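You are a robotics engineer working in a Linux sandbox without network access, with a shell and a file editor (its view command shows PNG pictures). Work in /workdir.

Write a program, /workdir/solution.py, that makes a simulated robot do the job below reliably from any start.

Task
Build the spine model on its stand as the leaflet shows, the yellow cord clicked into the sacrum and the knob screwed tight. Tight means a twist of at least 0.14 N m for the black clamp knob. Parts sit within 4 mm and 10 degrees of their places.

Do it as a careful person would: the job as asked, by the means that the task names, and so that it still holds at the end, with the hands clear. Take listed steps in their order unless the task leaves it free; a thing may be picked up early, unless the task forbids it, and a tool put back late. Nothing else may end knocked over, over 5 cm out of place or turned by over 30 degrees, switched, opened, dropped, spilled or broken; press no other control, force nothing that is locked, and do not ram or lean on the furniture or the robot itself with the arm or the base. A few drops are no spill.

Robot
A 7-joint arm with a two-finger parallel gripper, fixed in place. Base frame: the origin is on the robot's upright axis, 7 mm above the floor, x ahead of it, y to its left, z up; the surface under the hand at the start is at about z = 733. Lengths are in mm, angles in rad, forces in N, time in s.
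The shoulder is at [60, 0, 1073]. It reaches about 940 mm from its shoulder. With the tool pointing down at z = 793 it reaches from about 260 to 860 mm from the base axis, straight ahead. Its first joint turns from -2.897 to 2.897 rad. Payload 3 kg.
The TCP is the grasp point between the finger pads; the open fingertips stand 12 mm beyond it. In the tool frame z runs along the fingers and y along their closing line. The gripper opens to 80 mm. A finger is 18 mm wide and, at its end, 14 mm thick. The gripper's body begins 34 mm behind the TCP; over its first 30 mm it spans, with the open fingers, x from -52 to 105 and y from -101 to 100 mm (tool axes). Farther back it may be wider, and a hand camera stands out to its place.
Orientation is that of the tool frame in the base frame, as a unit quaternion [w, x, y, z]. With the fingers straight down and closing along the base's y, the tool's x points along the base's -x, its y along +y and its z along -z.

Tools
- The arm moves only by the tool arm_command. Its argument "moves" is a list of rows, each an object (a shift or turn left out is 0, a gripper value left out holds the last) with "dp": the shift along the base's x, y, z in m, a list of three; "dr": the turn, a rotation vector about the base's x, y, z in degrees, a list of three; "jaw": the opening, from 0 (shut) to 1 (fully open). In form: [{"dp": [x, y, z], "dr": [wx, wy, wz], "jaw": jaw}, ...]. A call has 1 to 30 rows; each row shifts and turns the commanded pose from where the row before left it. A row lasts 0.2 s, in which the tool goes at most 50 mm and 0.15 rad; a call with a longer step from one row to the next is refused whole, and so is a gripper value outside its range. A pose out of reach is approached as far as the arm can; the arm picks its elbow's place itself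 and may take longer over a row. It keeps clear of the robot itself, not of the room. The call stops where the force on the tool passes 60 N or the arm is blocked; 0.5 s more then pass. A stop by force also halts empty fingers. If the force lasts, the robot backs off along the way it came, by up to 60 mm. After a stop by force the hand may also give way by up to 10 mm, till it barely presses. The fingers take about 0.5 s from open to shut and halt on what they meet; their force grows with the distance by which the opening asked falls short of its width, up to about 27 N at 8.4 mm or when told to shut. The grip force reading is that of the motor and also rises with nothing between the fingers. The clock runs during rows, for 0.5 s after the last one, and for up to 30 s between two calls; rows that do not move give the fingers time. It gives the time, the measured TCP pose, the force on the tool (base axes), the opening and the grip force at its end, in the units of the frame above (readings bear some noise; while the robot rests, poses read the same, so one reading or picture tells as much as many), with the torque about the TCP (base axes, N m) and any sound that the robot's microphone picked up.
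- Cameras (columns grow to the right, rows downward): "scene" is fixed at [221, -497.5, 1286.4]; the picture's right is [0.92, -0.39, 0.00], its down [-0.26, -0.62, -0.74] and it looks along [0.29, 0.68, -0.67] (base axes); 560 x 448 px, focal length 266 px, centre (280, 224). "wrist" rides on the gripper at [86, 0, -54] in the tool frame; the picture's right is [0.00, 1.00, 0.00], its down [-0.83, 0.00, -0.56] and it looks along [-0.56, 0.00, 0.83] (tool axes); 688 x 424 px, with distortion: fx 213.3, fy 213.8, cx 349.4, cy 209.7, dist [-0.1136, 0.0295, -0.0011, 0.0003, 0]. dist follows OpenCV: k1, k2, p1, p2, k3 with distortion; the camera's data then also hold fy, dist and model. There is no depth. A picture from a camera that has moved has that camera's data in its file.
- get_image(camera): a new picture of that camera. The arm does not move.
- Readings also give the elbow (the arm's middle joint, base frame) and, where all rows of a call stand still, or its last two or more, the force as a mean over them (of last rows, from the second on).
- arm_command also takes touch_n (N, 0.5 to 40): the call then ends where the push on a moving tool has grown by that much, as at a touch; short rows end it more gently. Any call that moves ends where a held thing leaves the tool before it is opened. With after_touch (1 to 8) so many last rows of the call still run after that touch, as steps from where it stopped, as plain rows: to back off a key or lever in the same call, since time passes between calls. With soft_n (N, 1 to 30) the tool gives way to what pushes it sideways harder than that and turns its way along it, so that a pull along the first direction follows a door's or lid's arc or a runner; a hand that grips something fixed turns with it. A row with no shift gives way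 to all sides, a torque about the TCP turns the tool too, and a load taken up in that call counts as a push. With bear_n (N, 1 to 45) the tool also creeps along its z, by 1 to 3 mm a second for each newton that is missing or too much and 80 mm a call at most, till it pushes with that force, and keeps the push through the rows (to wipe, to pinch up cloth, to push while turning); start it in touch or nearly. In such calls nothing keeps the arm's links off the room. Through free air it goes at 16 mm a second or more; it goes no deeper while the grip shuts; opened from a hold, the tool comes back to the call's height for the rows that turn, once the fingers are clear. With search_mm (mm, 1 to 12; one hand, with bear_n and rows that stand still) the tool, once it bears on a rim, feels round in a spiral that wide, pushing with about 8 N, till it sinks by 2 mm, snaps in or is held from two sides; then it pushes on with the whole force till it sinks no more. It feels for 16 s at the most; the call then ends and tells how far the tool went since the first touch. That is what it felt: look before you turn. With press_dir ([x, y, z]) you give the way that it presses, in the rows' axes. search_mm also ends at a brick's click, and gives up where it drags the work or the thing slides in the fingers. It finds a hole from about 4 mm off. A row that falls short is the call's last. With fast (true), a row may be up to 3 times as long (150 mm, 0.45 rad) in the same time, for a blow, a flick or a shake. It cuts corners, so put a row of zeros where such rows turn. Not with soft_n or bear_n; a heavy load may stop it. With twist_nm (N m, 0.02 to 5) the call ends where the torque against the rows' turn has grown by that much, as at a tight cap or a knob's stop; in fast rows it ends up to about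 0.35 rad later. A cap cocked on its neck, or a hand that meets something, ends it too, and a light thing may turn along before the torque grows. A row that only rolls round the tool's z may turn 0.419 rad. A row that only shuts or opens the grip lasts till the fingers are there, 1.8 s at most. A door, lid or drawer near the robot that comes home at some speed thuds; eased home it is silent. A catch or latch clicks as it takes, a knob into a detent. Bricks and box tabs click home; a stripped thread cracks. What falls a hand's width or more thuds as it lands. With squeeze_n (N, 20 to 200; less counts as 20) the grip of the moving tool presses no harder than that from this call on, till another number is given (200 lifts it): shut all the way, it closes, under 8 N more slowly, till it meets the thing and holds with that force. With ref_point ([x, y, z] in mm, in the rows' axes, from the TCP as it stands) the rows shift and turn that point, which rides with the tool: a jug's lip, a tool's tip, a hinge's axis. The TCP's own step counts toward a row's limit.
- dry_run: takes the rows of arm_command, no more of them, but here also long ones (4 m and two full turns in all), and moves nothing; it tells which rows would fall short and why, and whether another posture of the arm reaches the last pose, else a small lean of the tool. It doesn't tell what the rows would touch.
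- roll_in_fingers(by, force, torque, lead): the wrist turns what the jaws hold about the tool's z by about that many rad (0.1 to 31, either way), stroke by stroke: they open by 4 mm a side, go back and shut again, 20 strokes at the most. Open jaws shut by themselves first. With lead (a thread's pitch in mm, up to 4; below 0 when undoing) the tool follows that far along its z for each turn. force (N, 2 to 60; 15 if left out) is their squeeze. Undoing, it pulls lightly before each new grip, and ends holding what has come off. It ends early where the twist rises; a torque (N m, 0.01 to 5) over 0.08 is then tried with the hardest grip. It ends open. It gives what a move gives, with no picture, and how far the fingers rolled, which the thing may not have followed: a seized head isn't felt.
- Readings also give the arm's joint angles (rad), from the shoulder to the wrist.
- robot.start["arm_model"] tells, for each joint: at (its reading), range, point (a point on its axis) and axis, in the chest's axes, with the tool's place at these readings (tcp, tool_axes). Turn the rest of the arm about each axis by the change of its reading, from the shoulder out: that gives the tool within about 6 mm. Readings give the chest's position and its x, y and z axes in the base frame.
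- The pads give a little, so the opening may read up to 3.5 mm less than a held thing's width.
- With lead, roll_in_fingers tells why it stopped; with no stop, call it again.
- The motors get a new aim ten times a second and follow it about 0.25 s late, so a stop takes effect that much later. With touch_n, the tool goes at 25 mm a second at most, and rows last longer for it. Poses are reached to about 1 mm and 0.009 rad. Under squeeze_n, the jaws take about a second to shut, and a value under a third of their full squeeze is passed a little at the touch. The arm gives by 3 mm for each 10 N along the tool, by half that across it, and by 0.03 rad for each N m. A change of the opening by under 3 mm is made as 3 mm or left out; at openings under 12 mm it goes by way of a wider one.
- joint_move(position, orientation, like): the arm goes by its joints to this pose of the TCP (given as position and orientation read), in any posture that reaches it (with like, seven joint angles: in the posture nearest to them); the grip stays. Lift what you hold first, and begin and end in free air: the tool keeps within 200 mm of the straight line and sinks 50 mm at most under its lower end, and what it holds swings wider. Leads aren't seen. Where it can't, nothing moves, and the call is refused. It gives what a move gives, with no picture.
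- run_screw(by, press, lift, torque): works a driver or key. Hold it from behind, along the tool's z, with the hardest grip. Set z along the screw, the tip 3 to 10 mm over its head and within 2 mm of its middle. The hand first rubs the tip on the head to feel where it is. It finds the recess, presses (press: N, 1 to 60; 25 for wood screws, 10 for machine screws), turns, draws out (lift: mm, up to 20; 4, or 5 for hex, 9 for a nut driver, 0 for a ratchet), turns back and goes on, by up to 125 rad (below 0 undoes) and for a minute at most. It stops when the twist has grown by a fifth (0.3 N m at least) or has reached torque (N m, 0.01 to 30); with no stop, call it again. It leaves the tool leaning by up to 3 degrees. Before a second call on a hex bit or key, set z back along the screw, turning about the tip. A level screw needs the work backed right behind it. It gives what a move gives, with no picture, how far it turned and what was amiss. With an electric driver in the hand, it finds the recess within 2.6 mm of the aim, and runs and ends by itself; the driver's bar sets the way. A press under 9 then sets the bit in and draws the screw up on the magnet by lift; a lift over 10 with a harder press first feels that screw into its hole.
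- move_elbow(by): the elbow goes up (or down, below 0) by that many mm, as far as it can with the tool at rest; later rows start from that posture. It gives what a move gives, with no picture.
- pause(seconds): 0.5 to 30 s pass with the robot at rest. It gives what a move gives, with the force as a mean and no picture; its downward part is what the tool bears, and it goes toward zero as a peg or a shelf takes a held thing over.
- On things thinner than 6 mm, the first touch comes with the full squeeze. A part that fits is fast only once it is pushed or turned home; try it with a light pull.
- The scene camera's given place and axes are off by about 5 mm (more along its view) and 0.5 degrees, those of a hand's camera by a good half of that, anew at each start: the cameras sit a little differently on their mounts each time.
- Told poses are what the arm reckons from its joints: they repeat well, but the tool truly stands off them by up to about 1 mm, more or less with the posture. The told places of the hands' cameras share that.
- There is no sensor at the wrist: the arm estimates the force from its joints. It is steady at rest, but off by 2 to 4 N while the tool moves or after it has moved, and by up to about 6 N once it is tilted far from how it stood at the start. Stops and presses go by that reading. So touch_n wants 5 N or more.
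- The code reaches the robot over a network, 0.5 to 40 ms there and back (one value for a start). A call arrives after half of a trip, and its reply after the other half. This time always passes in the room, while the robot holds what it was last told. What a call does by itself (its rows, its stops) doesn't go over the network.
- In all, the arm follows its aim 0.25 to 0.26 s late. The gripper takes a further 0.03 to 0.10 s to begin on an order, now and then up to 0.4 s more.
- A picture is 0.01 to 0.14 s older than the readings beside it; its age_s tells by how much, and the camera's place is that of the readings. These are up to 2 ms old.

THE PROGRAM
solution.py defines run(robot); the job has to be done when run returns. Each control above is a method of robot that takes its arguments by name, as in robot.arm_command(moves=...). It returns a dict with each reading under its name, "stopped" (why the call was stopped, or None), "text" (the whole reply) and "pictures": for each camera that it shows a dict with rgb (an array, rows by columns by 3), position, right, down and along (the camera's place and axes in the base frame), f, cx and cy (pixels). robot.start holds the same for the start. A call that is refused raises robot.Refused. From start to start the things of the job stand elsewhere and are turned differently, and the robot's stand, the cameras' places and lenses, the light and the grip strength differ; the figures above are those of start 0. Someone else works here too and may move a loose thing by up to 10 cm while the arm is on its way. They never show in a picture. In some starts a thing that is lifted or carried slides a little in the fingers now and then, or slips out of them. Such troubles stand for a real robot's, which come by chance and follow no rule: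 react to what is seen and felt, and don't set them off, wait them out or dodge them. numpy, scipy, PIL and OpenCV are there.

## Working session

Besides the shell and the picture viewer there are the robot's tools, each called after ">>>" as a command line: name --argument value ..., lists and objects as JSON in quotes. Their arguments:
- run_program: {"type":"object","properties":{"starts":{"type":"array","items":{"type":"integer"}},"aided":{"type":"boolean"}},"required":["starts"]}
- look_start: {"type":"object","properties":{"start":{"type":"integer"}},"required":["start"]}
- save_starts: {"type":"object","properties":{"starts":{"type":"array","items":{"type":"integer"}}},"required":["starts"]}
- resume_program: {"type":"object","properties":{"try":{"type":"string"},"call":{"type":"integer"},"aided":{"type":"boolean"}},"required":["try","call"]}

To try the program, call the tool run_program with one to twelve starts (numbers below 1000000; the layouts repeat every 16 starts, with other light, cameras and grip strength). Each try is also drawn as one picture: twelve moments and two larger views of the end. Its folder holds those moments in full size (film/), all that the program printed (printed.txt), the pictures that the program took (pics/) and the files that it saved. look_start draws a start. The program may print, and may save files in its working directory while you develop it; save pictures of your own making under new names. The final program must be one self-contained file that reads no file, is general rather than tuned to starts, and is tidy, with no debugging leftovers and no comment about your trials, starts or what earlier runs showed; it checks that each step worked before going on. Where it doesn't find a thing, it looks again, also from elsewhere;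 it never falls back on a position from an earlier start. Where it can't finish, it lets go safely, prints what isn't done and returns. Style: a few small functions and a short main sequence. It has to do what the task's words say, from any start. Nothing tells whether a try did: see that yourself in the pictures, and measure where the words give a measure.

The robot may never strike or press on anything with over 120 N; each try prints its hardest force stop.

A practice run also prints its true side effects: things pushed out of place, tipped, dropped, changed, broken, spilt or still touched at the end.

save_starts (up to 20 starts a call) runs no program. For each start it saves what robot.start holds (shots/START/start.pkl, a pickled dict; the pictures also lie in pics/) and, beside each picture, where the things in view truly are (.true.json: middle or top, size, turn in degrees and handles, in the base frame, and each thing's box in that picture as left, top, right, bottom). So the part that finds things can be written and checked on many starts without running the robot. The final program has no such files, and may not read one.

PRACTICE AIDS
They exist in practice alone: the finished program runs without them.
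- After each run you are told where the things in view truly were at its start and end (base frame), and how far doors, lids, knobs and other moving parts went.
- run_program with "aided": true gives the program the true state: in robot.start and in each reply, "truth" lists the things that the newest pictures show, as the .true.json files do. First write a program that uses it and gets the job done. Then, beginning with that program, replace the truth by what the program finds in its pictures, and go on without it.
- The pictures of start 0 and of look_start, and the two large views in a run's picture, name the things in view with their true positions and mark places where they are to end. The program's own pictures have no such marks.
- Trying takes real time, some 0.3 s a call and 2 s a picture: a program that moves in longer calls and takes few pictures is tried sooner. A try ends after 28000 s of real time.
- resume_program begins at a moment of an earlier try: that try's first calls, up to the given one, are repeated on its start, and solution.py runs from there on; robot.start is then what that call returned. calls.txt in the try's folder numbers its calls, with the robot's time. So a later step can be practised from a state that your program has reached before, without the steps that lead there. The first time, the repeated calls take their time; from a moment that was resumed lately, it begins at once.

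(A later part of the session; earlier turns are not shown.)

```bash
cd /workdir; cat > show.py <<'E'
import pickle,json,numpy as np
d=pickle.load(open('shots/0/start.pkl','rb'))
for k,v in d.items():
    if k!='pictures': print(k,':',v)
for c,p in d['pictures'].items(): print(c,{k:(v if k!='rgb' else v.shape) for k,v in p.items()})
for s in range(16):
    print('---',s)
    d=pickle.load(open(f'shots/{s}/start.pkl','rb'))
    print(d['position'],d['orientation'],d['pictures']['scene']['position'],d['pictures']['scene']['along'],d['pictures']['scene']['f'],d['pictures']['wrist']['position'],d['pictures']['wrist']['along'],d['pictures']['wrist']['f'])
    T={}
    for c in('scene','wrist'):
        for t in json.load(open(f'shots/{s}/pics/000_{c}.true.json'))['things']:
            T[(t['name'],tuple(t['centre']))]=t
    for k in sorted(T):
        t=T[k]; print('  ',t['name'],t['centre'],t['size'],t['yaw'],t['tilt'],t['foot_top_z'],'r=%d'%np.hypot(*t['centre'][:2]),{k:v for k,v in t.items() if k not in('name','centre','size','yaw','tilt','foot_top_z','box')} or '')
E
python show.py; python -c "import cv2,scipy,numpy;print(cv2.__version__,scipy.__version__,numpy.__version__)"; python -c "import torch"; python -c "import sklearn";  python -c "import matplotlib"; which gcc
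```

```text
stopped : None
text : time: 0.0
position: [517.4, -4.8, 1019.2]
orientation: [0.001, 0.003, 1.0, 0.002]
force: [0.0, 0.0, 0.0]
moment: [0.0, 0.0, 0.0]
gripper_width: 80.0
finger_force: 0.0
joint angles: [-0.003, -0.204, -0.009, 2.443, 0.002, 0.901, -0.005]
elbow: [76.9, -1.1, 1398.9]
chest position: [0.1, -0.0, 1073.1]
chest axes: [[1.0, 0.0, 0.0], [0.0, 1.0, 0.0], [0.0, 0.0, 1.0]]
time : 0.0
position : [517.4, -4.8, 1019.2]
orientation : [0.001, 0.003, 1.0, 0.002]
force : [0.0, 0.0, 0.0]
moment : [0.0, 0.0, 0.0]
gripper_width : 80.0
finger_force : 0.0
joint angles : [-0.003, -0.204, -0.009, 2.443, 0.002, 0.901, -0.005]
elbow : [76.9, -1.1, 1398.9]
chest position : [0.1, -0.0, 1073.1]
chest axes : [[1.0, 0.0, 0.0], [0.0, 1.0, 0.0], [0.0, 0.0, 1.0]]
arm_model : {'at': [-0.00349, -0.20438, -0.00838, 2.44364, 0.00209, 0.90007, -0.00524], 'range': [[-2.86234, 2.86234], [-1.72788, 1.72788], [-2.86234, 2.86234], [0.10472, 3.03687], [-2.86234, 2.86234], [-0.57596, 3.12414], [-3.64774, 2.07694]], 'point': [[60.0, 0.0, 0.0], [60.0, 0.0, 0.0], [-4.1, 0.2, 309.4], [76.7, -0.7, 326.2], [429.1, -4.5, 152.9], [429.1, -4.5, 152.9], [517.3, -5.3, 46.1]], 'axis': [[0.0, 0.0, 1.0], [0.0034, 1.0, 0.0], [-0.2029, 0.0007, 0.9792], [0.0116, 0.9999, 0.0017], [0.7847, -0.008, -0.6198], [0.0129, 0.9999, 0.0033], [0.0022, 0.0033, -1.0]], 'slides': [False, False, False, False, False, False, False], 'tcp': [517.6, -5.0, -53.9], 'tool_axes': [[-1.0, 0.0077, -0.0022], [0.0077, 1.0, 0.0033], [0.0022, 0.0033, -1.0]]}
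scene {'position': array([ 221. , -497.5, 1286.4]), 'right': array([ 0.919 , -0.3943,  0.    ]), 'down': array([-0.2647, -0.6169, -0.7412]), 'along': array([ 0.2922,  0.6811, -0.6713]), 'f': 265.9, 'cx': 280.0, 'cy': 224.0, 'age_s': 0.039, 'rgb': (448, 560, 3)}
wrist {'position': array([ 430.8,   -4.7, 1073.7]), 'right': array([0.0081, 1.    , 0.0012]), 'down': array([ 0.8252, -0.0073,  0.5649]), 'along': array([ 0.5648, -0.0035, -0.8252]), 'f': 213.3, 'cx': 349.4, 'cy': 209.7, 'fy': 213.8, 'dist': array([-0.1136,  0.0295, -0.0011,  0.0003,  0.    ]), 'model': 'radial', 'age_s': 0.036, 'rgb': (424, 688, 3)}
--- 0
[517.4, -4.8, 1019.2] [0.001, 0.003, 1.0, 0.002] [ 221.  -497.5 1286.4] [ 0.2922  0.6811 -0.6713] 265.9 [ 430.8   -4.7 1073.7] [ 0.5648 -0.0035 -0.8252] 213.3
   black clamp knob [811.0, -81.0, 742.0] [28.0, 28.0, 18.0] -99.0 0 [733.0, 751.0] r=815 
   black tipped vertebra [619.0, 386.0, 748.0] [60.0, 78.0, 31.0] 32.0 0 [733.0, 764.0] r=729 
   blue tipped vertebra [875.0, -210.0, 748.0] [79.0, 79.0, 31.0] -152.0 0 [733.0, 764.0] r=899 
   green tipped vertebra [735.0, 262.0, 748.0] [88.0, 79.0, 31.0] -48.0 0 [733.0, 764.0] r=780 
   grey spinal disc [443.0, -224.0, 738.0] [48.0, 33.0, 10.0] -115.0 0 [733.0, 743.0] r=496 
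   grey spinal disc [583.0, -302.0, 738.0] [48.0, 33.0, 10.0] 54.0 0 [733.0, 743.0] r=656 
   grey spinal disc [721.0, -66.0, 738.0] [48.0, 33.0, 10.0] 148.0 0 [733.0, 743.0] r=724 
   grey spinal disc [747.0, -256.0, 738.0] [48.0, 33.0, 10.0] 84.0 0 [733.0, 743.0] r=789 
   grey spinal disc [794.0, 8.0, 738.0] [48.0, 33.0, 10.0] -26.0 0 [733.0, 743.0] r=794 
   model sacrum [695.0, 102.0, 758.0] [103.0, 58.0, 51.0] 25.0 0 [733.0, 783.0] r=702 
   model stand [476.0, -76.0, 881.0] [152.0, 142.0, 298.0] 113.0 0 [733.0, 1030.0] r=482 
   orange tipped vertebra [374.0, 278.0, 748.0] [81.0, 80.0, 31.0] -131.0 0 [733.0, 764.0] r=466 
   purple tipped vertebra [355.0, 485.0, 748.0] [73.0, 79.0, 31.0] -48.0 0 [733.0, 764.0] r=601 
   red spinal disc [522.0, 139.0, 738.0] [48.0, 33.0, 10.0] 126.0 0 [733.0, 743.0] r=540 
   red tipped vertebra [691.0, 583.0, 748.0] [84.0, 80.0, 31.0] -140.0 0 [733.0, 764.0] r=904 
   yellow spinal cord rod [798.0, -147.0, 861.0] [10.0, 10.0, 233.0] 13.0 0 [745.0, 977.0] r=811 
--- 1
[355.9, -277.7, 1040.8] [0.0, -0.001, 1.0, 0.0] [  51.7  497.8 1457.1] [ 0.4872 -0.6185 -0.6165] 289.2 [ 269.5 -277.9 1095.5] [ 0.5628  0.0026 -0.8266] 213.3
   black clamp knob [472.0, -164.0, 752.0] [27.0, 27.0, 18.0] 179.0 0 [743.0, 761.0] r=499 
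   black tipped vertebra [613.0, 205.0, 759.0] [58.0, 76.0, 30.0] -85.0 0 [743.0, 774.0] r=646 
   blue tipped vertebra [719.0, -565.0, 759.0] [76.0, 76.0, 30.0] 149.0 0 [743.0, 774.0] r=914 
   green tipped vertebra [716.0, -50.0, 759.0] [85.0, 77.0, 30.0] -62.0 0 [743.0, 774.0] r=717 
   grey spinal disc [476.0, -470.0, 748.0] [47.0, 32.0, 10.0] 162.0 0 [744.0, 753.0] r=668 
   grey spinal disc [543.0, -176.0, 748.0] [47.0, 32.0, 10.0] -19.0 0 [744.0, 753.0] r=570 
   grey spinal disc [564.0, -66.0, 748.0] [47.0, 32.0, 10.0] 52.0 0 [744.0, 753.0] r=567 
   grey spinal disc [594.0, -552.0, 748.0] [47.0, 32.0, 10.0] -153.0 0 [744.0, 753.0] r=810 
   grey spinal disc [609.0, -456.0, 748.0] [47.0, 32.0, 10.0] -131.0 0 [744.0, 753.0] r=760 
   model sacrum [601.0, 48.0, 768.0] [100.0, 56.0, 49.0] -105.0 0 [744.0, 792.0] r=602 
   model stand [691.0, -235.0, 887.0] [147.0, 137.0, 288.0] -133.0 0 [744.0, 1031.0] r=729 
   orange tipped vertebra [390.0, 54.0, 759.0] [78.0, 77.0, 30.0] 176.0 0 [743.0, 774.0] r=393 
   purple tipped vertebra [429.0, 192.0, 759.0] [71.0, 76.0, 30.0] -48.0 0 [743.0, 774.0] r=470 
   red spinal disc [782.0, -466.0, 748.0] [47.0, 32.0, 10.0] -127.0 0 [744.0, 753.0] r=910 
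   red tipped vertebra [736.0, 302.0, 759.0] [82.0, 78.0, 30.0] -118.0 0 [743.0, 774.0] r=795 
   yellow spinal cord rod [704.0, -413.0, 868.0] [10.0, 10.0, 225.0] -1.0 0 [755.0, 980.0] r=816 
--- 2
[345.5, 419.6, 1006.5] [0.0, 0.0, 1.0, 0.0] [ 401.7 -648.1 1458.3] [ 0.49    0.5427 -0.6822] 241.0 [ 258.8  419.3 1060.8] [ 0.5625 -0.0016 -0.8268] 213.3
   black clamp knob [634.0, -108.0, 754.0] [28.0, 28.0, 18.0] 164.0 0 [745.0, 763.0] r=643 
   black tipped vertebra [596.0, 433.0, 760.0] [61.0, 79.0, 32.0] -111.0 0 [744.0, 776.0] r=736 
   blue tipped vertebra [781.0, 159.0, 760.0] [79.0, 80.0, 32.0] 64.0 0 [744.0, 776.0] r=797 
   green tipped vertebra [780.0, 329.0, 760.0] [89.0, 80.0, 32.0] 166.0 0 [744.0, 776.0] r=846 
   grey spinal disc [497.0, 247.0, 750.0] [48.0, 33.0, 10.0] 139.0 0 [744.0, 755.0] r=554 
   grey spinal disc [539.0, 141.0, 750.0] [48.0, 33.0, 10.0] -16.0 0 [744.0, 755.0] r=557 
   grey spinal disc [791.0, -93.0, 750.0] [48.0, 33.0, 10.0] 64.0 0 [744.0, 755.0] r=796 
   grey spinal disc [888.0, 238.0, 750.0] [48.0, 33.0, 10.0] -87.0 0 [744.0, 755.0] r=919 
   grey spinal disc [916.0, -114.0, 750.0] [48.0, 33.0, 10.0] -147.0 0 [744.0, 755.0] r=923 
   model sacrum [632.0, 97.0, 770.0] [104.0, 58.0, 51.0] -142.0 0 [744.0, 795.0] r=639 
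   model stand [621.0, 286.0, 894.0] [153.0, 142.0, 299.0] -150.0 0 [745.0, 1044.0] r=683 
   orange tipped vertebra [347.0, 293.0, 760.0] [81.0, 80.0, 32.0] 154.0 0 [744.0, 776.0] r=454 
   purple tipped vertebra [491.0, 385.0, 760.0] [73.0, 79.0, 32.0] 121.0 0 [744.0, 776.0] r=623 
   red spinal disc [746.0, 5.0, 750.0] [48.0, 33.0, 10.0] 52.0 0 [744.0, 755.0] r=746 
   red tipped vertebra [498.0, 720.0, 760.0] [85.0, 81.0, 32.0] -7.0 0 [744.0, 776.0] r=875 
   yellow spinal cord rod [843.0, 102.0, 874.0] [10.0, 10.0, 234.0] 30.0 0 [757.0, 991.0] r=849 
--- 3
[376.4, -129.0, 1051.6] [0.0, -0.002, 1.0, -0.002] [  54.2  645.2 1291. ] [ 0.5567 -0.6268 -0.5452] 269.3 [ 290.2 -129.1 1106.2] [ 5.625e-01 -6.000e-04 -8.268e-01] 213.3
   black clamp knob [910.0, -102.0, 748.0] [28.0, 28.0, 18.0] -90.0 0 [739.0, 757.0] r=915 
   black tipped vertebra [761.0, 356.0, 755.0] [60.0, 78.0, 31.0] 5.0 0 [739.0, 770.0] r=840 
   blue tipped vertebra [686.0, 58.0, 755.0] [79.0, 79.0, 31.0] -154.0 0 [739.0, 770.0] r=688 
   green tipped vertebra [644.0, 309.0, 755.0] [88.0, 80.0, 31.0] 45.0 0 [739.0, 770.0] r=714 
   grey spinal disc [383.0, -145.0, 744.0] [48.0, 33.0, 10.0] -89.0 0 [739.0, 749.0] r=409 
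   grey spinal disc [478.0, 27.0, 744.0] [48.0, 33.0, 10.0] 40.0 0 [739.0, 749.0] r=478 
   grey spinal disc [508.0, 166.0, 744.0] [48.0, 33.0, 10.0] -106.0 0 [739.0, 749.0] r=534 
   grey spinal disc [588.0, 130.0, 744.0] [48.0, 33.0, 10.0] -18.0 0 [739.0, 749.0] r=602 
   grey spinal disc [627.0, -223.0, 744.0] [48.0, 33.0, 10.0] 79.0 0 [739.0, 749.0] r=665 
   model sacrum [473.0, 438.0, 764.0] [103.0, 58.0, 51.0] 83.0 0 [739.0, 790.0] r=644 
   model stand [836.0, 88.0, 888.0] [152.0, 142.0, 298.0] -93.0 0 [739.0, 1037.0] r=840 
   orange tipped vertebra [482.0, 271.0, 755.0] [81.0, 80.0, 31.0] 20.0 0 [739.0, 770.0] r=552 
   purple tipped vertebra [542.0, 585.0, 755.0] [73.0, 79.0, 31.0] 177.0 0 [739.0, 770.0] r=797 
   red spinal disc [569.0, 10.0, 744.0] [48.0, 33.0, 10.0] 42.0 0 [739.0, 749.0] r=569 
   red tipped vertebra [690.0, 544.0, 755.0] [85.0, 80.0, 31.0] 150.0 0 [739.0, 770.0] r=878 
   yellow spinal cord rod [729.0, -79.0, 868.0] [10.0, 10.0, 233.0] -4.0 0 [751.0, 984.0] r=733 
--- 4
[436.6, 71.3, 1070.9] [-0.001, 0.0, 1.0, 0.0] [ 222.5  648.2 1296.3] [ 0.7098 -0.4936 -0.5026] 264.1 [ 350.    71.  1125.7] [ 5.601e-01 -1.000e-04 -8.285e-01] 213.3
   black clamp knob [470.0, -300.0, 751.0] [29.0, 29.0, 18.0] 100.0 0 [742.0, 760.0] r=557 
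   black tipped vertebra [797.0, 319.0, 758.0] [61.0, 79.0, 32.0] -4.0 0 [742.0, 774.0] r=858 
   blue tipped vertebra [711.0, -44.0, 758.0] [80.0, 80.0, 32.0] 5.0 0 [742.0, 774.0] r=712 
   green tipped vertebra [848.0, 68.0, 758.0] [89.0, 80.0, 32.0] -67.0 0 [742.0, 774.0] r=850 
   grey spinal disc [462.0, -82.0, 747.0] [49.0, 34.0, 10.0] 24.0 0 [742.0, 752.0] r=469 
   grey spinal disc [556.0, -199.0, 747.0] [49.0, 34.0, 10.0] -84.0 0 [742.0, 752.0] r=590 
   grey spinal disc [633.0, -141.0, 747.0] [49.0, 34.0, 10.0] -4.0 0 [742.0, 752.0] r=648 
   grey spinal disc [808.0, 230.0, 747.0] [49.0, 34.0, 10.0] -3.0 0 [742.0, 752.0] r=840 
   grey spinal disc [815.0, -347.0, 747.0] [49.0, 34.0, 10.0] 73.0 0 [742.0, 752.0] r=885 
   model sacrum [440.0, 29.0, 767.0] [104.0, 58.0, 51.0] -176.0 0 [742.0, 793.0] r=440 
   model stand [682.0, 158.0, 892.0] [153.0, 143.0, 301.0] -93.0 0 [742.0, 1043.0] r=700 
   orange tipped vertebra [576.0, 451.0, 758.0] [81.0, 81.0, 32.0] -3.0 0 [742.0, 774.0] r=731 
   purple tipped vertebra [617.0, 313.0, 758.0] [74.0, 80.0, 32.0] -138.0 0 [742.0, 774.0] r=691 
   red spinal disc [543.0, 79.0, 747.0] [49.0, 34.0, 10.0] 153.0 0 [742.0, 752.0] r=548 
   red tipped vertebra [683.0, 484.0, 758.0] [85.0, 81.0, 32.0] 95.0 0 [742.0, 774.0] r=837 
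   yellow spinal cord rod [774.0, -171.0, 872.0] [10.0, 10.0, 235.0] 3.0 0 [754.0, 989.0] r=792 
--- 5
[356.1, -329.5, 1078.2] [0.0, 0.0, 1.0, 0.0] [  52.2  498.8 1455.2] [ 0.6144 -0.3454 -0.7094] 222.2 [ 269.4 -329.7 1132.8] [ 5.611e-01  5.000e-04 -8.278e-01] 213.3
   black clamp knob [690.0, -350.0, 751.0] [29.0, 29.0, 19.0] -65.0 0 [741.0, 760.0] r=773 
   black tipped vertebra [446.0, 19.0, 758.0] [63.0, 81.0, 33.0] -14.0 0 [741.0, 774.0] r=446 
   blue tipped vertebra [639.0, -218.0, 758.0] [82.0, 82.0, 33.0] -60.0 0 [741.0, 774.0] r=675 
   green tipped vertebra [724.0, 281.0, 758.0] [92.0, 83.0, 33.0] -148.0 0 [741.0, 774.0] r=776 
   grey spinal disc [408.0, -152.0, 747.0] [50.0, 34.0, 11.0] -171.0 0 [741.0, 752.0] r=435 
   grey spinal disc [467.0, -215.0, 747.0] [50.0, 34.0, 11.0] -141.0 0 [741.0, 752.0] r=514 
   grey spinal disc [571.0, -495.0, 747.0] [50.0, 34.0, 11.0] 128.0 0 [741.0, 752.0] r=755 
   grey spinal disc [667.0, -438.0, 747.0] [50.0, 34.0, 11.0] 15.0 0 [741.0, 752.0] r=797 
   grey spinal disc [835.0, -413.0, 747.0] [50.0, 34.0, 11.0] 122.0 0 [741.0, 752.0] r=931 
   model sacrum [594.0, 190.0, 768.0] [107.0, 60.0, 53.0] 97.0 0 [741.0, 794.0] r=623 
   model stand [710.0, -41.0, 896.0] [158.0, 147.0, 309.0] -68.0 0 [741.0, 1050.0] r=711 
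   orange tipped vertebra [462.0, 213.0, 758.0] [84.0, 83.0, 33.0] 41.0 0 [741.0, 774.0] r=508 
   purple tipped vertebra [777.0, 154.0, 758.0] [76.0, 82.0, 33.0] -94.0 0 [741.0, 774.0] r=792 
   red spinal disc [520.0, -139.0, 747.0] [50.0, 34.0, 11.0] -175.0 0 [741.0, 752.0] r=538 
   red tipped vertebra [699.0, 441.0, 758.0] [88.0, 83.0, 33.0] 87.0 0 [741.0, 774.0] r=826 
   yellow spinal cord rod [749.0, -282.0, 875.0] [11.0, 11.0, 242.0] 5.0 0 [754.0, 995.0] r=800 
--- 6
[445.3, 281.4, 1052.9] [0.001, 0.0, 1.0, 0.001] [ 221.  -647.2 1294.2] [ 0.291   0.7857 -0.5458] 272.5 [ 358.2  281.5 1107.3] [ 0.5646  0.0021 -0.8254] 213.3
   black clamp knob [569.0, -98.0, 749.0] [28.0, 28.0, 18.0] 34.0 0 [740.0, 758.0] r=577 
   black tipped vertebra [691.0, 497.0, 756.0] [60.0, 78.0, 31.0] 21.0 0 [740.0, 772.0] r=851 
   blue tipped vertebra [811.0, -34.0, 756.0] [79.0, 79.0, 31.0] -139.0 0 [740.0, 772.0] r=811 
   green tipped vertebra [638.0, 332.0, 756.0] [88.0, 79.0, 31.0] 7.0 0 [740.0, 772.0] r=719 
   grey spinal disc [373.0, 128.0, 745.0] [48.0, 33.0, 10.0] 80.0 0 [740.0, 750.0] r=394 
   grey spinal disc [404.0, -86.0, 745.0] [48.0, 33.0, 10.0] -98.0 0 [740.0, 750.0] r=413 
   grey spinal disc [494.0, 100.0, 745.0] [48.0, 33.0, 10.0] 21.0 0 [740.0, 750.0] r=504 
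   grey spinal disc [605.0, -172.0, 745.0] [48.0, 33.0, 10.0] -58.0 0 [740.0, 750.0] r=628 
   grey spinal disc [703.0, -157.0, 745.0] [48.0, 33.0, 10.0] 126.0 0 [740.0, 750.0] r=720 
   model sacrum [441.0, 241.0, 765.0] [103.0, 58.0, 51.0] 12.0 0 [740.0, 791.0] r=502 
   model stand [645.0, 175.0, 889.0] [152.0, 142.0, 298.0] 171.0 0 [740.0, 1038.0] r=668 
   orange tipped vertebra [783.0, 305.0, 756.0] [81.0, 80.0, 31.0] -85.0 0 [740.0, 772.0] r=840 
   purple tipped vertebra [570.0, 661.0, 756.0] [73.0, 79.0, 31.0] 3.0 0 [740.0, 772.0] r=872 
   red spinal disc [702.0, 24.0, 745.0] [48.0, 33.0, 10.0] -117.0 0 [740.0, 750.0] r=702 
   red tipped vertebra [433.0, 390.0, 756.0] [84.0, 80.0, 31.0] 130.0 0 [740.0, 772.0] r=582 
   yellow spinal cord rod [687.0, -95.0, 869.0] [10.0, 10.0, 233.0] -9.0 0 [752.0, 985.0] r=693 
--- 7
[394.7, 153.2, 997.2] [0.0, 0.0, 1.0, 0.0] [ 220.8 -647.6 1302.6] [ 0.2233  0.6774 -0.7009] 212.2 [ 308.   153.  1051.5] [ 5.616e-01  2.000e-04 -8.275e-01] 213.3
   black clamp knob [697.0, -495.0, 758.0] [30.0, 30.0, 19.0] -171.0 0 [748.0, 768.0] r=854 
   black tipped vertebra [764.0, 229.0, 765.0] [65.0, 84.0, 34.0] -43.0 0 [748.0, 782.0] r=797 
   blue tipped vertebra [582.0, -486.0, 765.0] [84.0, 85.0, 34.0] 146.0 0 [748.0, 782.0] r=758 
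   green tipped vertebra [618.0, 132.0, 765.0] [94.0, 85.0, 34.0] -45.0 0 [748.0, 782.0] r=631 
   grey spinal disc [472.0, -136.0, 754.0] [52.0, 36.0, 11.0] 134.0 0 [748.0, 759.0] r=491 
   grey spinal disc [590.0, -362.0, 754.0] [52.0, 36.0, 11.0] 83.0 0 [748.0, 759.0] r=692 
   grey spinal disc [721.0, -233.0, 754.0] [52.0, 36.0, 11.0] 29.0 0 [748.0, 759.0] r=757 
   grey spinal disc [782.0, -328.0, 754.0] [52.0, 36.0, 11.0] 167.0 0 [748.0, 759.0] r=848 
   grey spinal disc [827.0, -147.0, 754.0] [52.0, 36.0, 11.0] 47.0 0 [748.0, 759.0] r=839 
   model sacrum [495.0, 12.0, 775.0] [110.0, 62.0, 54.0] 90.0 0 [748.0, 802.0] r=495 
   model stand [669.0, -71.0, 907.0] [162.0, 152.0, 319.0] 98.0 0 [748.0, 1067.0] r=672 
   orange tipped vertebra [467.0, 169.0, 765.0] [86.0, 86.0, 34.0] 139.0 0 [748.0, 782.0] r=496 
   purple tipped vertebra [509.0, 356.0, 765.0] [78.0, 84.0, 34.0] 19.0 0 [748.0, 782.0] r=621 
   red spinal disc [599.0, -232.0, 754.0] [52.0, 36.0, 11.0] -77.0 0 [748.0, 759.0] r=642 
   red tipped vertebra [745.0, 399.0, 765.0] [90.0, 86.0, 34.0] 132.0 0 [748.0, 782.0] r=845 
   yellow spinal cord rod [716.0, -356.0, 886.0] [11.0, 11.0, 249.0] -1.0 0 [761.0, 1010.0] r=799 
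--- 8
[429.0, 226.8, 1074.1] [-0.001, 0.0, 1.0, 0.0] [ 221.5 -647.7 1456.3] [ 0.4269  0.6671 -0.6105] 238.4 [ 342.1  226.7 1128.9] [ 5.614e-01  6.000e-04 -8.276e-01] 213.3
   black clamp knob [428.0, -49.0, 751.0] [27.0, 27.0, 18.0] 100.0 0 [743.0, 760.0] r=430 
   black tipped vertebra [629.0, 234.0, 758.0] [58.0, 76.0, 30.0] 161.0 0 [743.0, 773.0] r=671 
   blue tipped vertebra [792.0, -63.0, 758.0] [76.0, 76.0, 30.0] -161.0 0 [743.0, 773.0] r=794 
   green tipped vertebra [789.0, 87.0, 758.0] [85.0, 77.0, 30.0] 179.0 0 [743.0, 773.0] r=793 
   grey spinal disc [464.0, -230.0, 748.0] [47.0, 32.0, 10.0] 91.0 0 [743.0, 752.0] r=517 
   grey spinal disc [561.0, -205.0, 748.0] [47.0, 32.0, 10.0] 49.0 0 [743.0, 752.0] r=597 
   grey spinal disc [681.0, 68.0, 748.0] [47.0, 32.0, 10.0] 180.0 0 [743.0, 752.0] r=684 
   grey spinal disc [843.0, -190.0, 748.0] [47.0, 32.0, 10.0] 0.0 0 [743.0, 752.0] r=864 
   grey spinal disc [890.0, -77.0, 748.0] [47.0, 32.0, 10.0] 173.0 0 [743.0, 752.0] r=893 
   model sacrum [408.0, 289.0, 767.0] [100.0, 56.0, 49.0] -146.0 0 [743.0, 792.0] r=499 
   model stand [620.0, -63.0, 887.0] [147.0, 137.0, 288.0] 82.0 0 [743.0, 1030.0] r=623 
   orange tipped vertebra [477.0, 139.0, 758.0] [78.0, 77.0, 30.0] 172.0 0 [743.0, 773.0] r=496 
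   purple tipped vertebra [435.0, 466.0, 758.0] [71.0, 76.0, 30.0] 53.0 0 [743.0, 773.0] r=637 
   red spinal disc [617.0, -294.0, 748.0] [47.0, 32.0, 10.0] 154.0 0 [743.0, 752.0] r=683 
   red tipped vertebra [618.0, 500.0, 758.0] [82.0, 78.0, 30.0] -64.0 0 [743.0, 773.0] r=794 
   yellow spinal cord rod [730.0, -253.0, 867.0] [10.0, 10.0, 225.0] 3.0 0 [754.0, 979.0] r=772 
--- 9
[400.5, -74.8, 1008.6] [0.0, 0.0, 1.0, 0.0] [  51.4  648.6 1446.8] [ 0.3939 -0.393  -0.8309] 226.4 [ 313.8  -74.9 1063.2] [ 5.624e-01  1.000e-04 -8.268e-01] 213.3
   black clamp knob [686.0, 457.0, 743.0] [29.0, 29.0, 18.0] 113.0 0 [734.0, 752.0] r=824 
   black tipped vertebra [296.0, 454.0, 749.0] [61.0, 79.0, 32.0] 24.0 0 [734.0, 765.0] r=541 
   blue tipped vertebra [786.0, 309.0, 749.0] [79.0, 80.0, 32.0] -165.0 0 [734.0, 765.0] r=844 
   green tipped vertebra [481.0, 645.0, 749.0] [89.0, 80.0, 32.0] -45.0 0 [734.0, 765.0] r=804 
   grey spinal disc [532.0, 151.0, 739.0] [48.0, 33.0, 10.0] 39.0 0 [734.0, 744.0] r=553 
   grey spinal disc [558.0, 274.0, 739.0] [48.0, 33.0, 10.0] -97.0 0 [734.0, 744.0] r=621 
   grey spinal disc [671.0, 181.0, 739.0] [48.0, 33.0, 10.0] -17.0 0 [734.0, 744.0] r=694 
   grey spinal disc [672.0, 269.0, 739.0] [48.0, 33.0, 10.0] 14.0 0 [734.0, 744.0] r=723 
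   grey spinal disc [872.0, 132.0, 739.0] [48.0, 33.0, 10.0] -156.0 0 [734.0, 744.0] r=881 
   model sacrum [567.0, 419.0, 759.0] [104.0, 58.0, 51.0] -29.0 0 [734.0, 785.0] r=705 
   model stand [419.0, 332.0, 883.0] [153.0, 143.0, 300.0] 34.0 0 [734.0, 1033.0] r=534 
   orange tipped vertebra [175.0, 734.0, 749.0] [81.0, 80.0, 32.0] 111.0 0 [734.0, 765.0] r=754 
   purple tipped vertebra [405.0, 521.0, 749.0] [74.0, 79.0, 32.0] 117.0 0 [734.0, 765.0] r=659 
   red spinal disc [697.0, 107.0, 739.0] [48.0, 33.0, 10.0] 156.0 0 [734.0, 744.0] r=705 
   red tipped vertebra [320.0, 760.0, 749.0] [85.0, 81.0, 32.0] -44.0 0 [734.0, 765.0] r=824 
   yellow spinal cord rod [745.0, 239.0, 863.0] [10.0, 10.0, 234.0] 33.0 0 [746.0, 980.0] r=782 
--- 10
[472.3, -111.1, 996.9] [0.001, 0.0, 1.0, 0.0] [  51.3 -646.8 1296. ] [ 0.3436  0.8866 -0.3098] 228.9 [ 386.  -111.1 1051.3] [ 5.625e-01  2.000e-04 -8.268e-01] 213.3
   black clamp knob [810.0, -101.0, 750.0] [26.0, 26.0, 17.0] -138.0 0 [742.0, 759.0] r=816 
   black tipped vertebra [450.0, 452.0, 756.0] [56.0, 72.0, 29.0] -100.0 0 [742.0, 771.0] r=637 
   blue tipped vertebra [620.0, -104.0, 756.0] [73.0, 73.0, 29.0] -166.0 0 [742.0, 771.0] r=628 
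   green tipped vertebra [630.0, 139.0, 756.0] [82.0, 74.0, 29.0] 132.0 0 [742.0, 771.0] r=645 
   grey spinal disc [492.0, -229.0, 746.0] [45.0, 31.0, 9.0] -95.0 0 [742.0, 751.0] r=542 
   grey spinal disc [555.0, 365.0, 746.0] [45.0, 31.0, 9.0] 158.0 0 [742.0, 751.0] r=664 
   grey spinal disc [579.0, -25.0, 746.0] [45.0, 31.0, 9.0] -35.0 0 [742.0, 751.0] r=579 
   grey spinal disc [795.0, -39.0, 746.0] [45.0, 31.0, 9.0] 111.0 0 [742.0, 751.0] r=795 
   grey spinal disc [795.0, 325.0, 746.0] [45.0, 31.0, 9.0] -161.0 0 [742.0, 751.0] r=858 
   model sacrum [336.0, 582.0, 765.0] [96.0, 53.0, 47.0] 66.0 0 [742.0, 789.0] r=672 
   model stand [475.0, 116.0, 880.0] [140.0, 131.0, 276.0] 121.0 0 [742.0, 1017.0] r=488 
   orange tipped vertebra [293.0, 330.0, 756.0] [75.0, 74.0, 29.0] 87.0 0 [742.0, 771.0] r=441 
   purple tipped vertebra [557.0, 661.0, 756.0] [68.0, 73.0, 29.0] 8.0 0 [742.0, 771.0] r=864 
   red spinal disc [669.0, 19.0, 746.0] [45.0, 31.0, 9.0] 5.0 0 [742.0, 751.0] r=669 
   red tipped vertebra [556.0, 546.0, 756.0] [78.0, 74.0, 29.0] 115.0 0 [742.0, 771.0] r=779 
   yellow spinal cord rod [721.0, -33.0, 861.0] [9.0, 9.0, 215.0] 11.0 0 [753.0, 968.0] r=721 
--- 11
[435.0, -134.8, 993.8] [0.0, 0.001, 1.0, 0.0] [  52.6  648.5 1287.9] [ 0.7165 -0.4273 -0.5514] 285.4 [ 348.4 -134.9 1048.2] [ 5.633e-01 -8.000e-04 -8.263e-01] 213.3
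   black clamp knob [785.0, -275.0, 743.0] [26.0, 26.0, 17.0] -25.0 0 [735.0, 751.0] r=831 
   black tipped vertebra [677.0, 367.0, 749.0] [55.0, 72.0, 29.0] -152.0 0 [735.0, 763.0] r=770 
   blue tipped vertebra [385.0, -85.0, 749.0] [72.0, 72.0, 29.0] 160.0 0 [735.0, 763.0] r=394 
   green tipped vertebra [333.0, 407.0, 749.0] [81.0, 73.0, 29.0] 96.0 0 [735.0, 763.0] r=525 
   grey spinal disc [494.0, -4.0, 739.0] [44.0, 30.0, 9.0] 174.0 0 [735.0, 744.0] r=494 
   grey spinal disc [590.0, -181.0, 739.0] [44.0, 30.0, 9.0] -158.0 0 [735.0, 744.0] r=617 
   grey spinal disc [604.0, -293.0, 739.0] [44.0, 30.0, 9.0] -127.0 0 [735.0, 744.0] r=671 
   grey spinal disc [633.0, -82.0, 739.0] [44.0, 30.0, 9.0] 154.0 0 [735.0, 744.0] r=638 
   grey spinal disc [828.0, -64.0, 739.0] [44.0, 30.0, 9.0] 168.0 0 [735.0, 744.0] r=830 
   model sacrum [643.0, 270.0, 758.0] [95.0, 53.0, 46.0] -174.0 0 [735.0, 781.0] r=697 
   model stand [637.0, 114.0, 871.0] [139.0, 130.0, 273.0] 172.0 0 [735.0, 1007.0] r=647 
   orange tipped vertebra [459.0, 184.0, 749.0] [74.0, 73.0, 29.0] 178.0 0 [735.0, 763.0] r=494 
   purple tipped vertebra [592.0, 477.0, 749.0] [67.0, 72.0, 29.0] 65.0 0 [735.0, 763.0] r=760 
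   red spinal disc [764.0, 91.0, 739.0] [44.0, 30.0, 9.0] -142.0 0 [735.0, 744.0] r=769 
   red tipped vertebra [701.0, 579.0, 749.0] [77.0, 74.0, 29.0] -170.0 0 [735.0, 763.0] r=909 
   yellow spinal cord rod [743.0, -140.0, 852.0] [9.0, 9.0, 213.0] 5.0 0 [746.0, 959.0] r=756 
--- 12
[499.9, -54.5, 1090.7] [0.0, 0.002, 1.0, 0.002] [ 220.8 -497.8 1451.2] [ 0.2291  0.5932 -0.7718] 283.1 [ 413.2  -54.5 1145.2] [ 5.633e-01  5.000e-04 -8.263e-01] 213.3
   black clamp knob [582.0, -282.0, 747.0] [27.0, 27.0, 17.0] -128.0 0 [738.0, 756.0] r=646 
   black tipped vertebra [504.0, 142.0, 753.0] [58.0, 75.0, 30.0] 59.0 0 [738.0, 768.0] r=523 
   blue tipped vertebra [778.0, -251.0, 753.0] [76.0, 76.0, 30.0] 95.0 0 [738.0, 768.0] r=817 
   green tipped vertebra [613.0, 241.0, 753.0] [85.0, 76.0, 30.0] 167.0 0 [738.0, 768.0] r=658 
   grey spinal disc [470.0, 27.0, 743.0] [46.0, 32.0, 10.0] 147.0 0 [738.0, 748.0] r=470 
   grey spinal disc [649.0, -466.0, 743.0] [46.0, 32.0, 10.0] 48.0 0 [738.0, 748.0] r=798 
   grey spinal disc [662.0, -395.0, 743.0] [46.0, 32.0, 10.0] -30.0 0 [738.0, 748.0] r=770 
   grey spinal disc [663.0, -272.0, 743.0] [46.0, 32.0, 10.0] 165.0 0 [738.0, 748.0] r=716 
   grey spinal disc [664.0, -198.0, 743.0] [46.0, 32.0, 10.0] 82.0 0 [738.0, 748.0] r=692 
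   model sacrum [490.0, -120.0, 763.0] [99.0, 55.0, 49.0] 180.0 0 [738.0, 787.0] r=504 
   model stand [642.0, -53.0, 881.0] [146.0, 136.0, 286.0] -8.0 0 [738.0, 1024.0] r=644 
   orange tipped vertebra [374.0, 371.0, 753.0] [77.0, 77.0, 30.0] 54.0 0 [738.0, 768.0] r=526 
   purple tipped vertebra [577.0, 418.0, 753.0] [70.0, 76.0, 30.0] 10.0 0 [738.0, 768.0] r=712 
   red spinal disc [540.0, -355.0, 743.0] [46.0, 32.0, 10.0] 24.0 0 [738.0, 748.0] r=646 
   red tipped vertebra [706.0, 399.0, 753.0] [81.0, 77.0, 30.0] 152.0 0 [738.0, 768.0] r=810 
   yellow spinal cord rod [723.0, -294.0, 862.0] [10.0, 10.0, 223.0] 7.0 0 [750.0, 973.0] r=780 
--- 13
[398.4, 383.4, 1052.5] [0.0, 0.0, 1.0, 0.0] [  52.  -646.8 1451. ] [ 0.3462  0.5521 -0.7585] 216.5 [ 312.1  383.1 1106.8] [ 5.617e-01 -1.000e-04 -8.274e-01] 213.3
   black clamp knob [615.0, -138.0, 749.0] [27.0, 27.0, 17.0] -77.0 0 [740.0, 757.0] r=630 
   black tipped vertebra [445.0, 537.0, 755.0] [58.0, 75.0, 30.0] 149.0 0 [740.0, 770.0] r=697 
   blue tipped vertebra [815.0, -6.0, 755.0] [75.0, 76.0, 30.0] -45.0 0 [740.0, 770.0] r=815 
   green tipped vertebra [706.0, 382.0, 755.0] [85.0, 76.0, 30.0] 81.0 0 [740.0, 770.0] r=802 
   grey spinal disc [518.0, 142.0, 745.0] [46.0, 32.0, 10.0] 8.0 0 [740.0, 749.0] r=537 
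   grey spinal disc [647.0, -356.0, 745.0] [46.0, 32.0, 10.0] 78.0 0 [740.0, 749.0] r=738 
   grey spinal disc [647.0, -240.0, 745.0] [46.0, 32.0, 10.0] 26.0 0 [740.0, 749.0] r=690 
   grey spinal disc [748.0, -234.0, 745.0] [46.0, 32.0, 10.0] 123.0 0 [740.0, 749.0] r=783 
   grey spinal disc [838.0, -134.0, 745.0] [46.0, 32.0, 10.0] 20.0 0 [740.0, 749.0] r=848 
   model sacrum [418.0, -27.0, 764.0] [99.0, 55.0, 48.0] 71.0 0 [740.0, 788.0] r=418 
   model stand [649.0, 158.0, 882.0] [145.0, 136.0, 285.0] -69.0 0 [740.0, 1025.0] r=667 
   orange tipped vertebra [428.0, 114.0, 755.0] [77.0, 77.0, 30.0] 85.0 0 [740.0, 770.0] r=442 
   purple tipped vertebra [312.0, 250.0, 755.0] [70.0, 75.0, 30.0] -2.0 0 [740.0, 770.0] r=399 
   red spinal disc [625.0, -17.0, 745.0] [46.0, 32.0, 10.0] 112.0 0 [740.0, 749.0] r=625 
   red tipped vertebra [601.0, 551.0, 755.0] [81.0, 77.0, 30.0] -130.0 0 [740.0, 770.0] r=815 
   yellow spinal cord rod [742.0, -123.0, 863.0] [10.0, 10.0, 223.0] 12.0 0 [751.0, 974.0] r=752 
--- 14
[430.6, 37.9, 1095.5] [0.003, -0.002, 1.0, 0.0] [  51.9  499.3 1458.3] [ 0.5326 -0.207  -0.8207] 245.6 [ 343.8   37.3 1149.4] [ 0.5664  0.0026 -0.8241] 213.3
   black clamp knob [869.0, -93.0, 754.0] [29.0, 29.0, 18.0] -72.0 0 [745.0, 763.0] r=873 
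   black tipped vertebra [464.0, 582.0, 761.0] [61.0, 79.0, 32.0] -116.0 0 [745.0, 777.0] r=744 
   blue tipped vertebra [621.0, 261.0, 761.0] [80.0, 80.0, 32.0] -39.0 0 [745.0, 777.0] r=673 
   green tipped vertebra [740.0, 308.0, 761.0] [90.0, 81.0, 32.0] -139.0 0 [745.0, 777.0] r=801 
   grey spinal disc [410.0, 293.0, 750.0] [49.0, 34.0, 10.0] -32.0 0 [745.0, 755.0] r=503 
   grey spinal disc [458.0, 219.0, 750.0] [49.0, 34.0, 10.0] 74.0 0 [745.0, 755.0] r=507 
   grey spinal disc [663.0, 107.0, 750.0] [49.0, 34.0, 10.0] 25.0 0 [745.0, 755.0] r=671 
   grey spinal disc [665.0, 381.0, 750.0] [49.0, 34.0, 10.0] -70.0 0 [745.0, 755.0] r=766 
   grey spinal disc [838.0, 71.0, 750.0] [49.0, 34.0, 10.0] -92.0 0 [745.0, 755.0] r=841 
   model sacrum [315.0, 530.0, 771.0] [105.0, 58.0, 51.0] 32.0 0 [745.0, 796.0] r=616 
   model stand [584.0, 491.0, 896.0] [154.0, 144.0, 302.0] 34.0 0 [745.0, 1047.0] r=762 
   orange tipped vertebra [323.0, 706.0, 761.0] [82.0, 81.0, 32.0] 161.0 0 [745.0, 777.0] r=776 
   purple tipped vertebra [341.0, 392.0, 761.0] [74.0, 80.0, 32.0] -147.0 0 [745.0, 777.0] r=519 
   red spinal disc [617.0, -45.0, 750.0] [49.0, 34.0, 10.0] -119.0 0 [745.0, 755.0] r=618 
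   red tipped vertebra [442.0, 765.0, 761.0] [86.0, 81.0, 32.0] 107.0 0 [745.0, 777.0] r=883 
   yellow spinal cord rod [808.0, 147.0, 875.0] [10.0, 10.0, 236.0] 32.0 0 [757.0, 993.0] r=821 
--- 15
[348.6, -285.5, 1037.3] [0.0, 0.0, 1.0, 0.0] [  52.2  498.4 1292.2] [ 0.6104 -0.4655 -0.6409] 216.9 [ 261.9 -285.6 1091.8] [ 5.629e-01  8.000e-04 -8.266e-01] 213.3
   black clamp knob [385.0, -126.0, 748.0] [28.0, 28.0, 18.0] -173.0 0 [739.0, 756.0] r=405 
   black tipped vertebra [714.0, 275.0, 754.0] [59.0, 77.0, 31.0] -179.0 0 [739.0, 769.0] r=765 
   blue tipped vertebra [830.0, -97.0, 754.0] [77.0, 78.0, 31.0] -115.0 0 [739.0, 769.0] r=835 
   green tipped vertebra [381.0, 31.0, 754.0] [87.0, 78.0, 31.0] -16.0 0 [739.0, 769.0] r=382 
   grey spinal disc [568.0, -268.0, 744.0] [47.0, 33.0, 10.0] -43.0 0 [739.0, 749.0] r=628 
   grey spinal disc [616.0, -132.0, 744.0] [47.0, 33.0, 10.0] -173.0 0 [739.0, 749.0] r=629 
   grey spinal disc [693.0, -141.0, 744.0] [47.0, 33.0, 10.0] -4.0 0 [739.0, 749.0] r=707 
   grey spinal disc [719.0, -352.0, 744.0] [47.0, 33.0, 10.0] 116.0 0 [739.0, 749.0] r=800 
   grey spinal disc [836.0, -223.0, 744.0] [47.0, 33.0, 10.0] 112.0 0 [739.0, 749.0] r=865 
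   model sacrum [304.0, 162.0, 763.0] [101.0, 57.0, 50.0] 77.0 0 [739.0, 788.0] r=344 
   model stand [640.0, 90.0, 885.0] [149.0, 139.0, 292.0] 79.0 0 [739.0, 1031.0] r=646 
   orange tipped vertebra [446.0, 299.0, 754.0] [79.0, 78.0, 31.0] -27.0 0 [739.0, 769.0] r=536 
   purple tipped vertebra [429.0, 478.0, 754.0] [72.0, 77.0, 31.0] 38.0 0 [739.0, 769.0] r=642 
   red spinal disc [702.0, -63.0, 744.0] [47.0, 33.0, 10.0] -66.0 0 [739.0, 749.0] r=704 
   red tipped vertebra [639.0, 374.0, 754.0] [83.0, 79.0, 31.0] 11.0 0 [739.0, 769.0] r=740 
   yellow spinal cord rod [776.0, -198.0, 865.0] [10.0, 10.0, 228.0] 15.0 0 [751.0, 979.0] r=800 
4.12.0 1.16.1 2.3.5Traceback (most recent call last):
  File "<string>", line 1, in <module>
    import torch
ModuleNotFoundError: No module named 'torch'
Traceback (most recent call last):
  File "<string>", line 1, in <module>
    import sklearn
ModuleNotFoundError: No module named 'sklearn'
Traceback (most recent call last):
  File "<string>", line 1, in <module>
    import matplotlib
ModuleNotFoundError: No module named 'matplotlib'
which: no gcc in (/usr/local/sbin:/usr/local/bin:/usr/sbin:/usr/bin:/sbin:/bin)
```

```bash
cd /workdir; mkdir -p v; python -c "
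import cv2,numpy as np
for k in range(2):
  im=[cv2.imread(f'shots/{s}/pics/000_scene.png') for s in range(k*6,k*6+6)]
  cv2.imwrite(f'v/sc{k}.png',np.vstack([np.hstack(im[:3]),np.hstack(im[3:])]))
im=cv2.imread('shots/0/pics/000_wrist.png');cv2.imwrite('v/w0.png',cv2.resize(im,None,fx=2.5,fy=2.5,interpolation=cv2.INTER_CUBIC))
"
```

```text
(no output)
```

View /workdir/v/sc0.png

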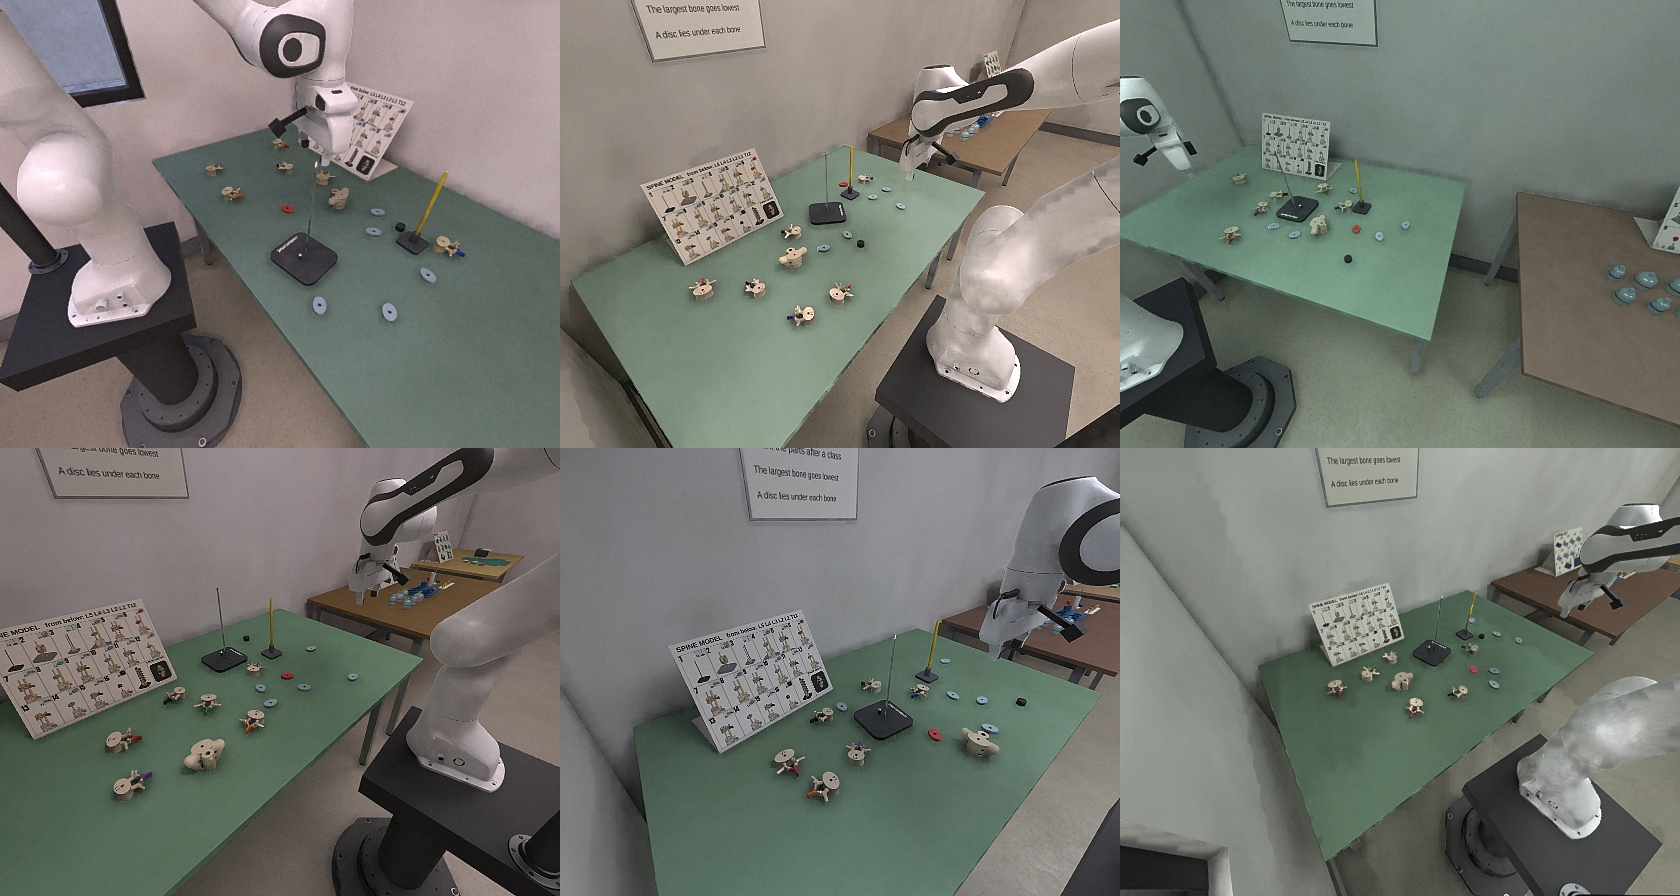

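>>> look_start --start 1

```text
time: 0.0
position: [355.9, -277.7, 1040.8]
orientation: [0.0, -0.001, 1.0, 0.0]
force: [0.0, 0.0, 0.0]
moment: [0.0, 0.0, 0.0]
gripper_width: 80.1
finger_force: 0.1
joint angles: [0.161, -0.607, -0.86, 2.539, -0.51, 1.086, -0.347]
elbow: [-63.9, -84.0, 1363.0]
chest position: [-0.1, 0.1, 1073.1]
chest axes: [[1.0, 0.0004, 0.0], [-0.0004, 1.0, 0.0], [0.0, 0.0, 1.0]]
pictures: runs/002_start1/pics/000_scene.png, runs/002_start1/pics/000_wrist.png
```

```bash
cd /workdir; python -c "
import cv2,numpy as np
im=cv2.imread('shots/3/pics/000_scene.png')[140:300,0:190];cv2.imwrite('v/a.png',cv2.resize(im,None,fx=7,fy=7,interpolation=cv2.INTER_CUBIC))
"; ls pics
```

```text
(no output)
```

View /workdir/v/a.png

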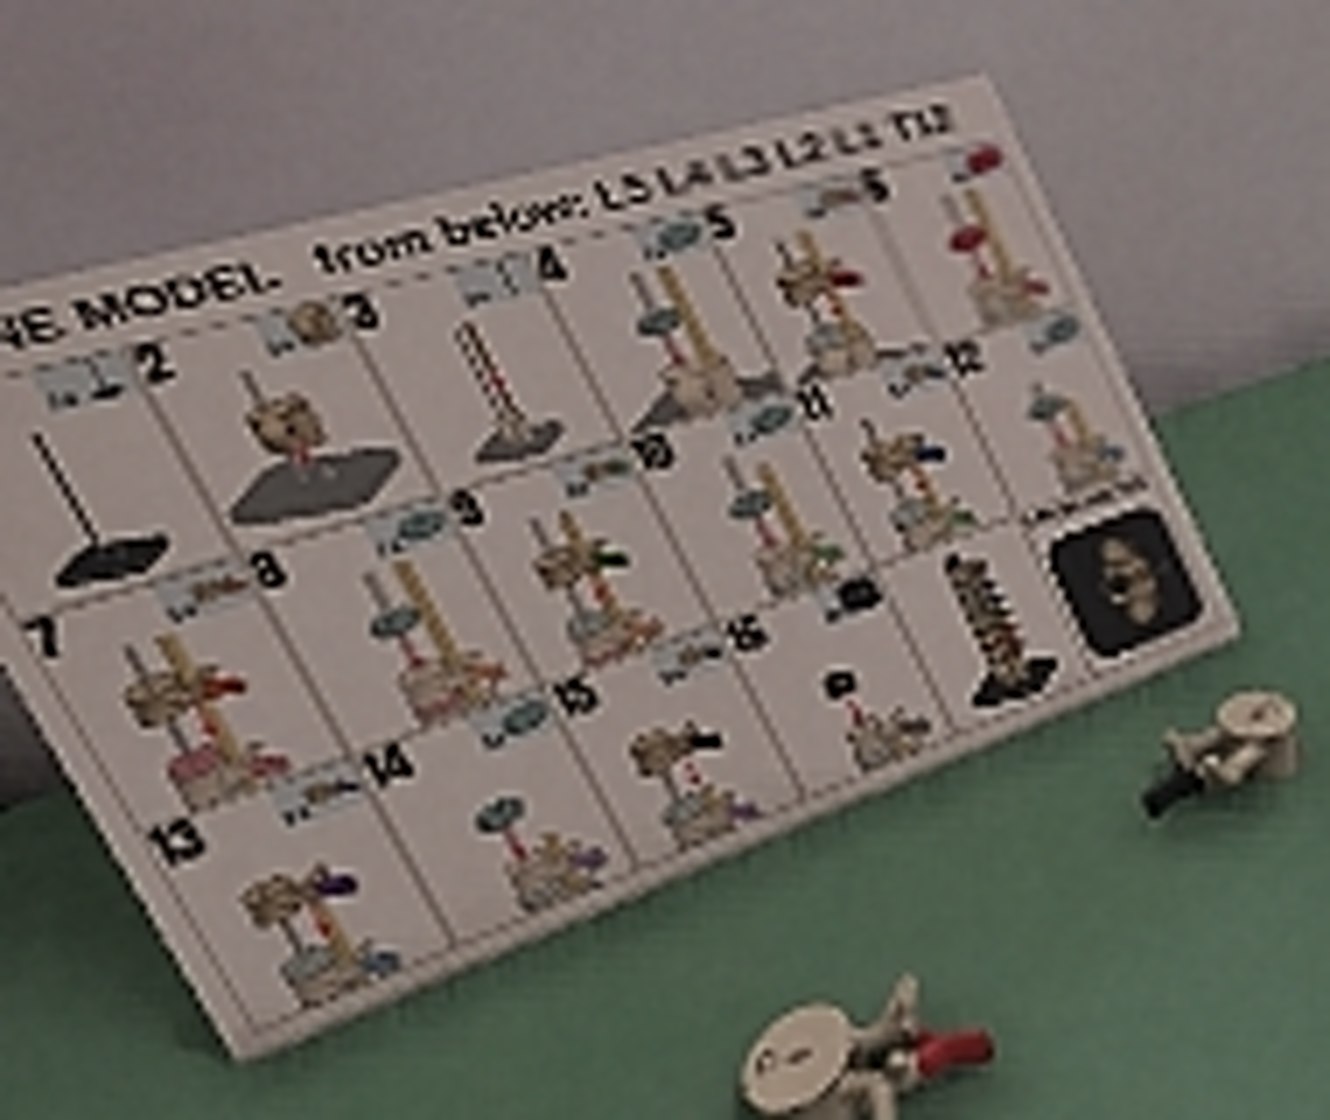

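View /workdir/runs/002_start1/pics/000_scene.png

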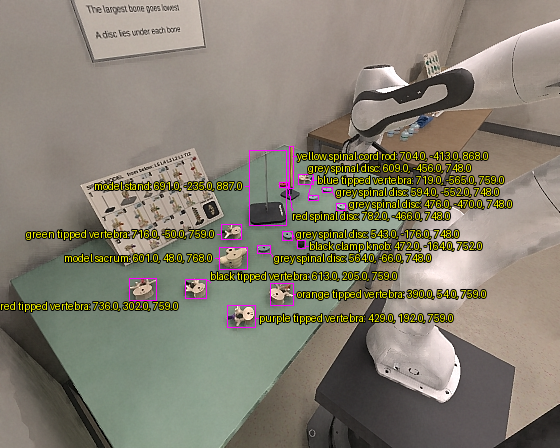

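```bash
cd /workdir; python -c "
import cv2,numpy as np
im=[cv2.imread(f'shots/{s}/pics/000_scene.png') for s in list(range(6,16))+[0,0]]
cv2.imwrite(f'v/sc1.png',np.vstack([np.hstack(im[:4]),np.hstack(im[4:8]),np.hstack(im[8:])]))
"
```

```text
(no output)
```

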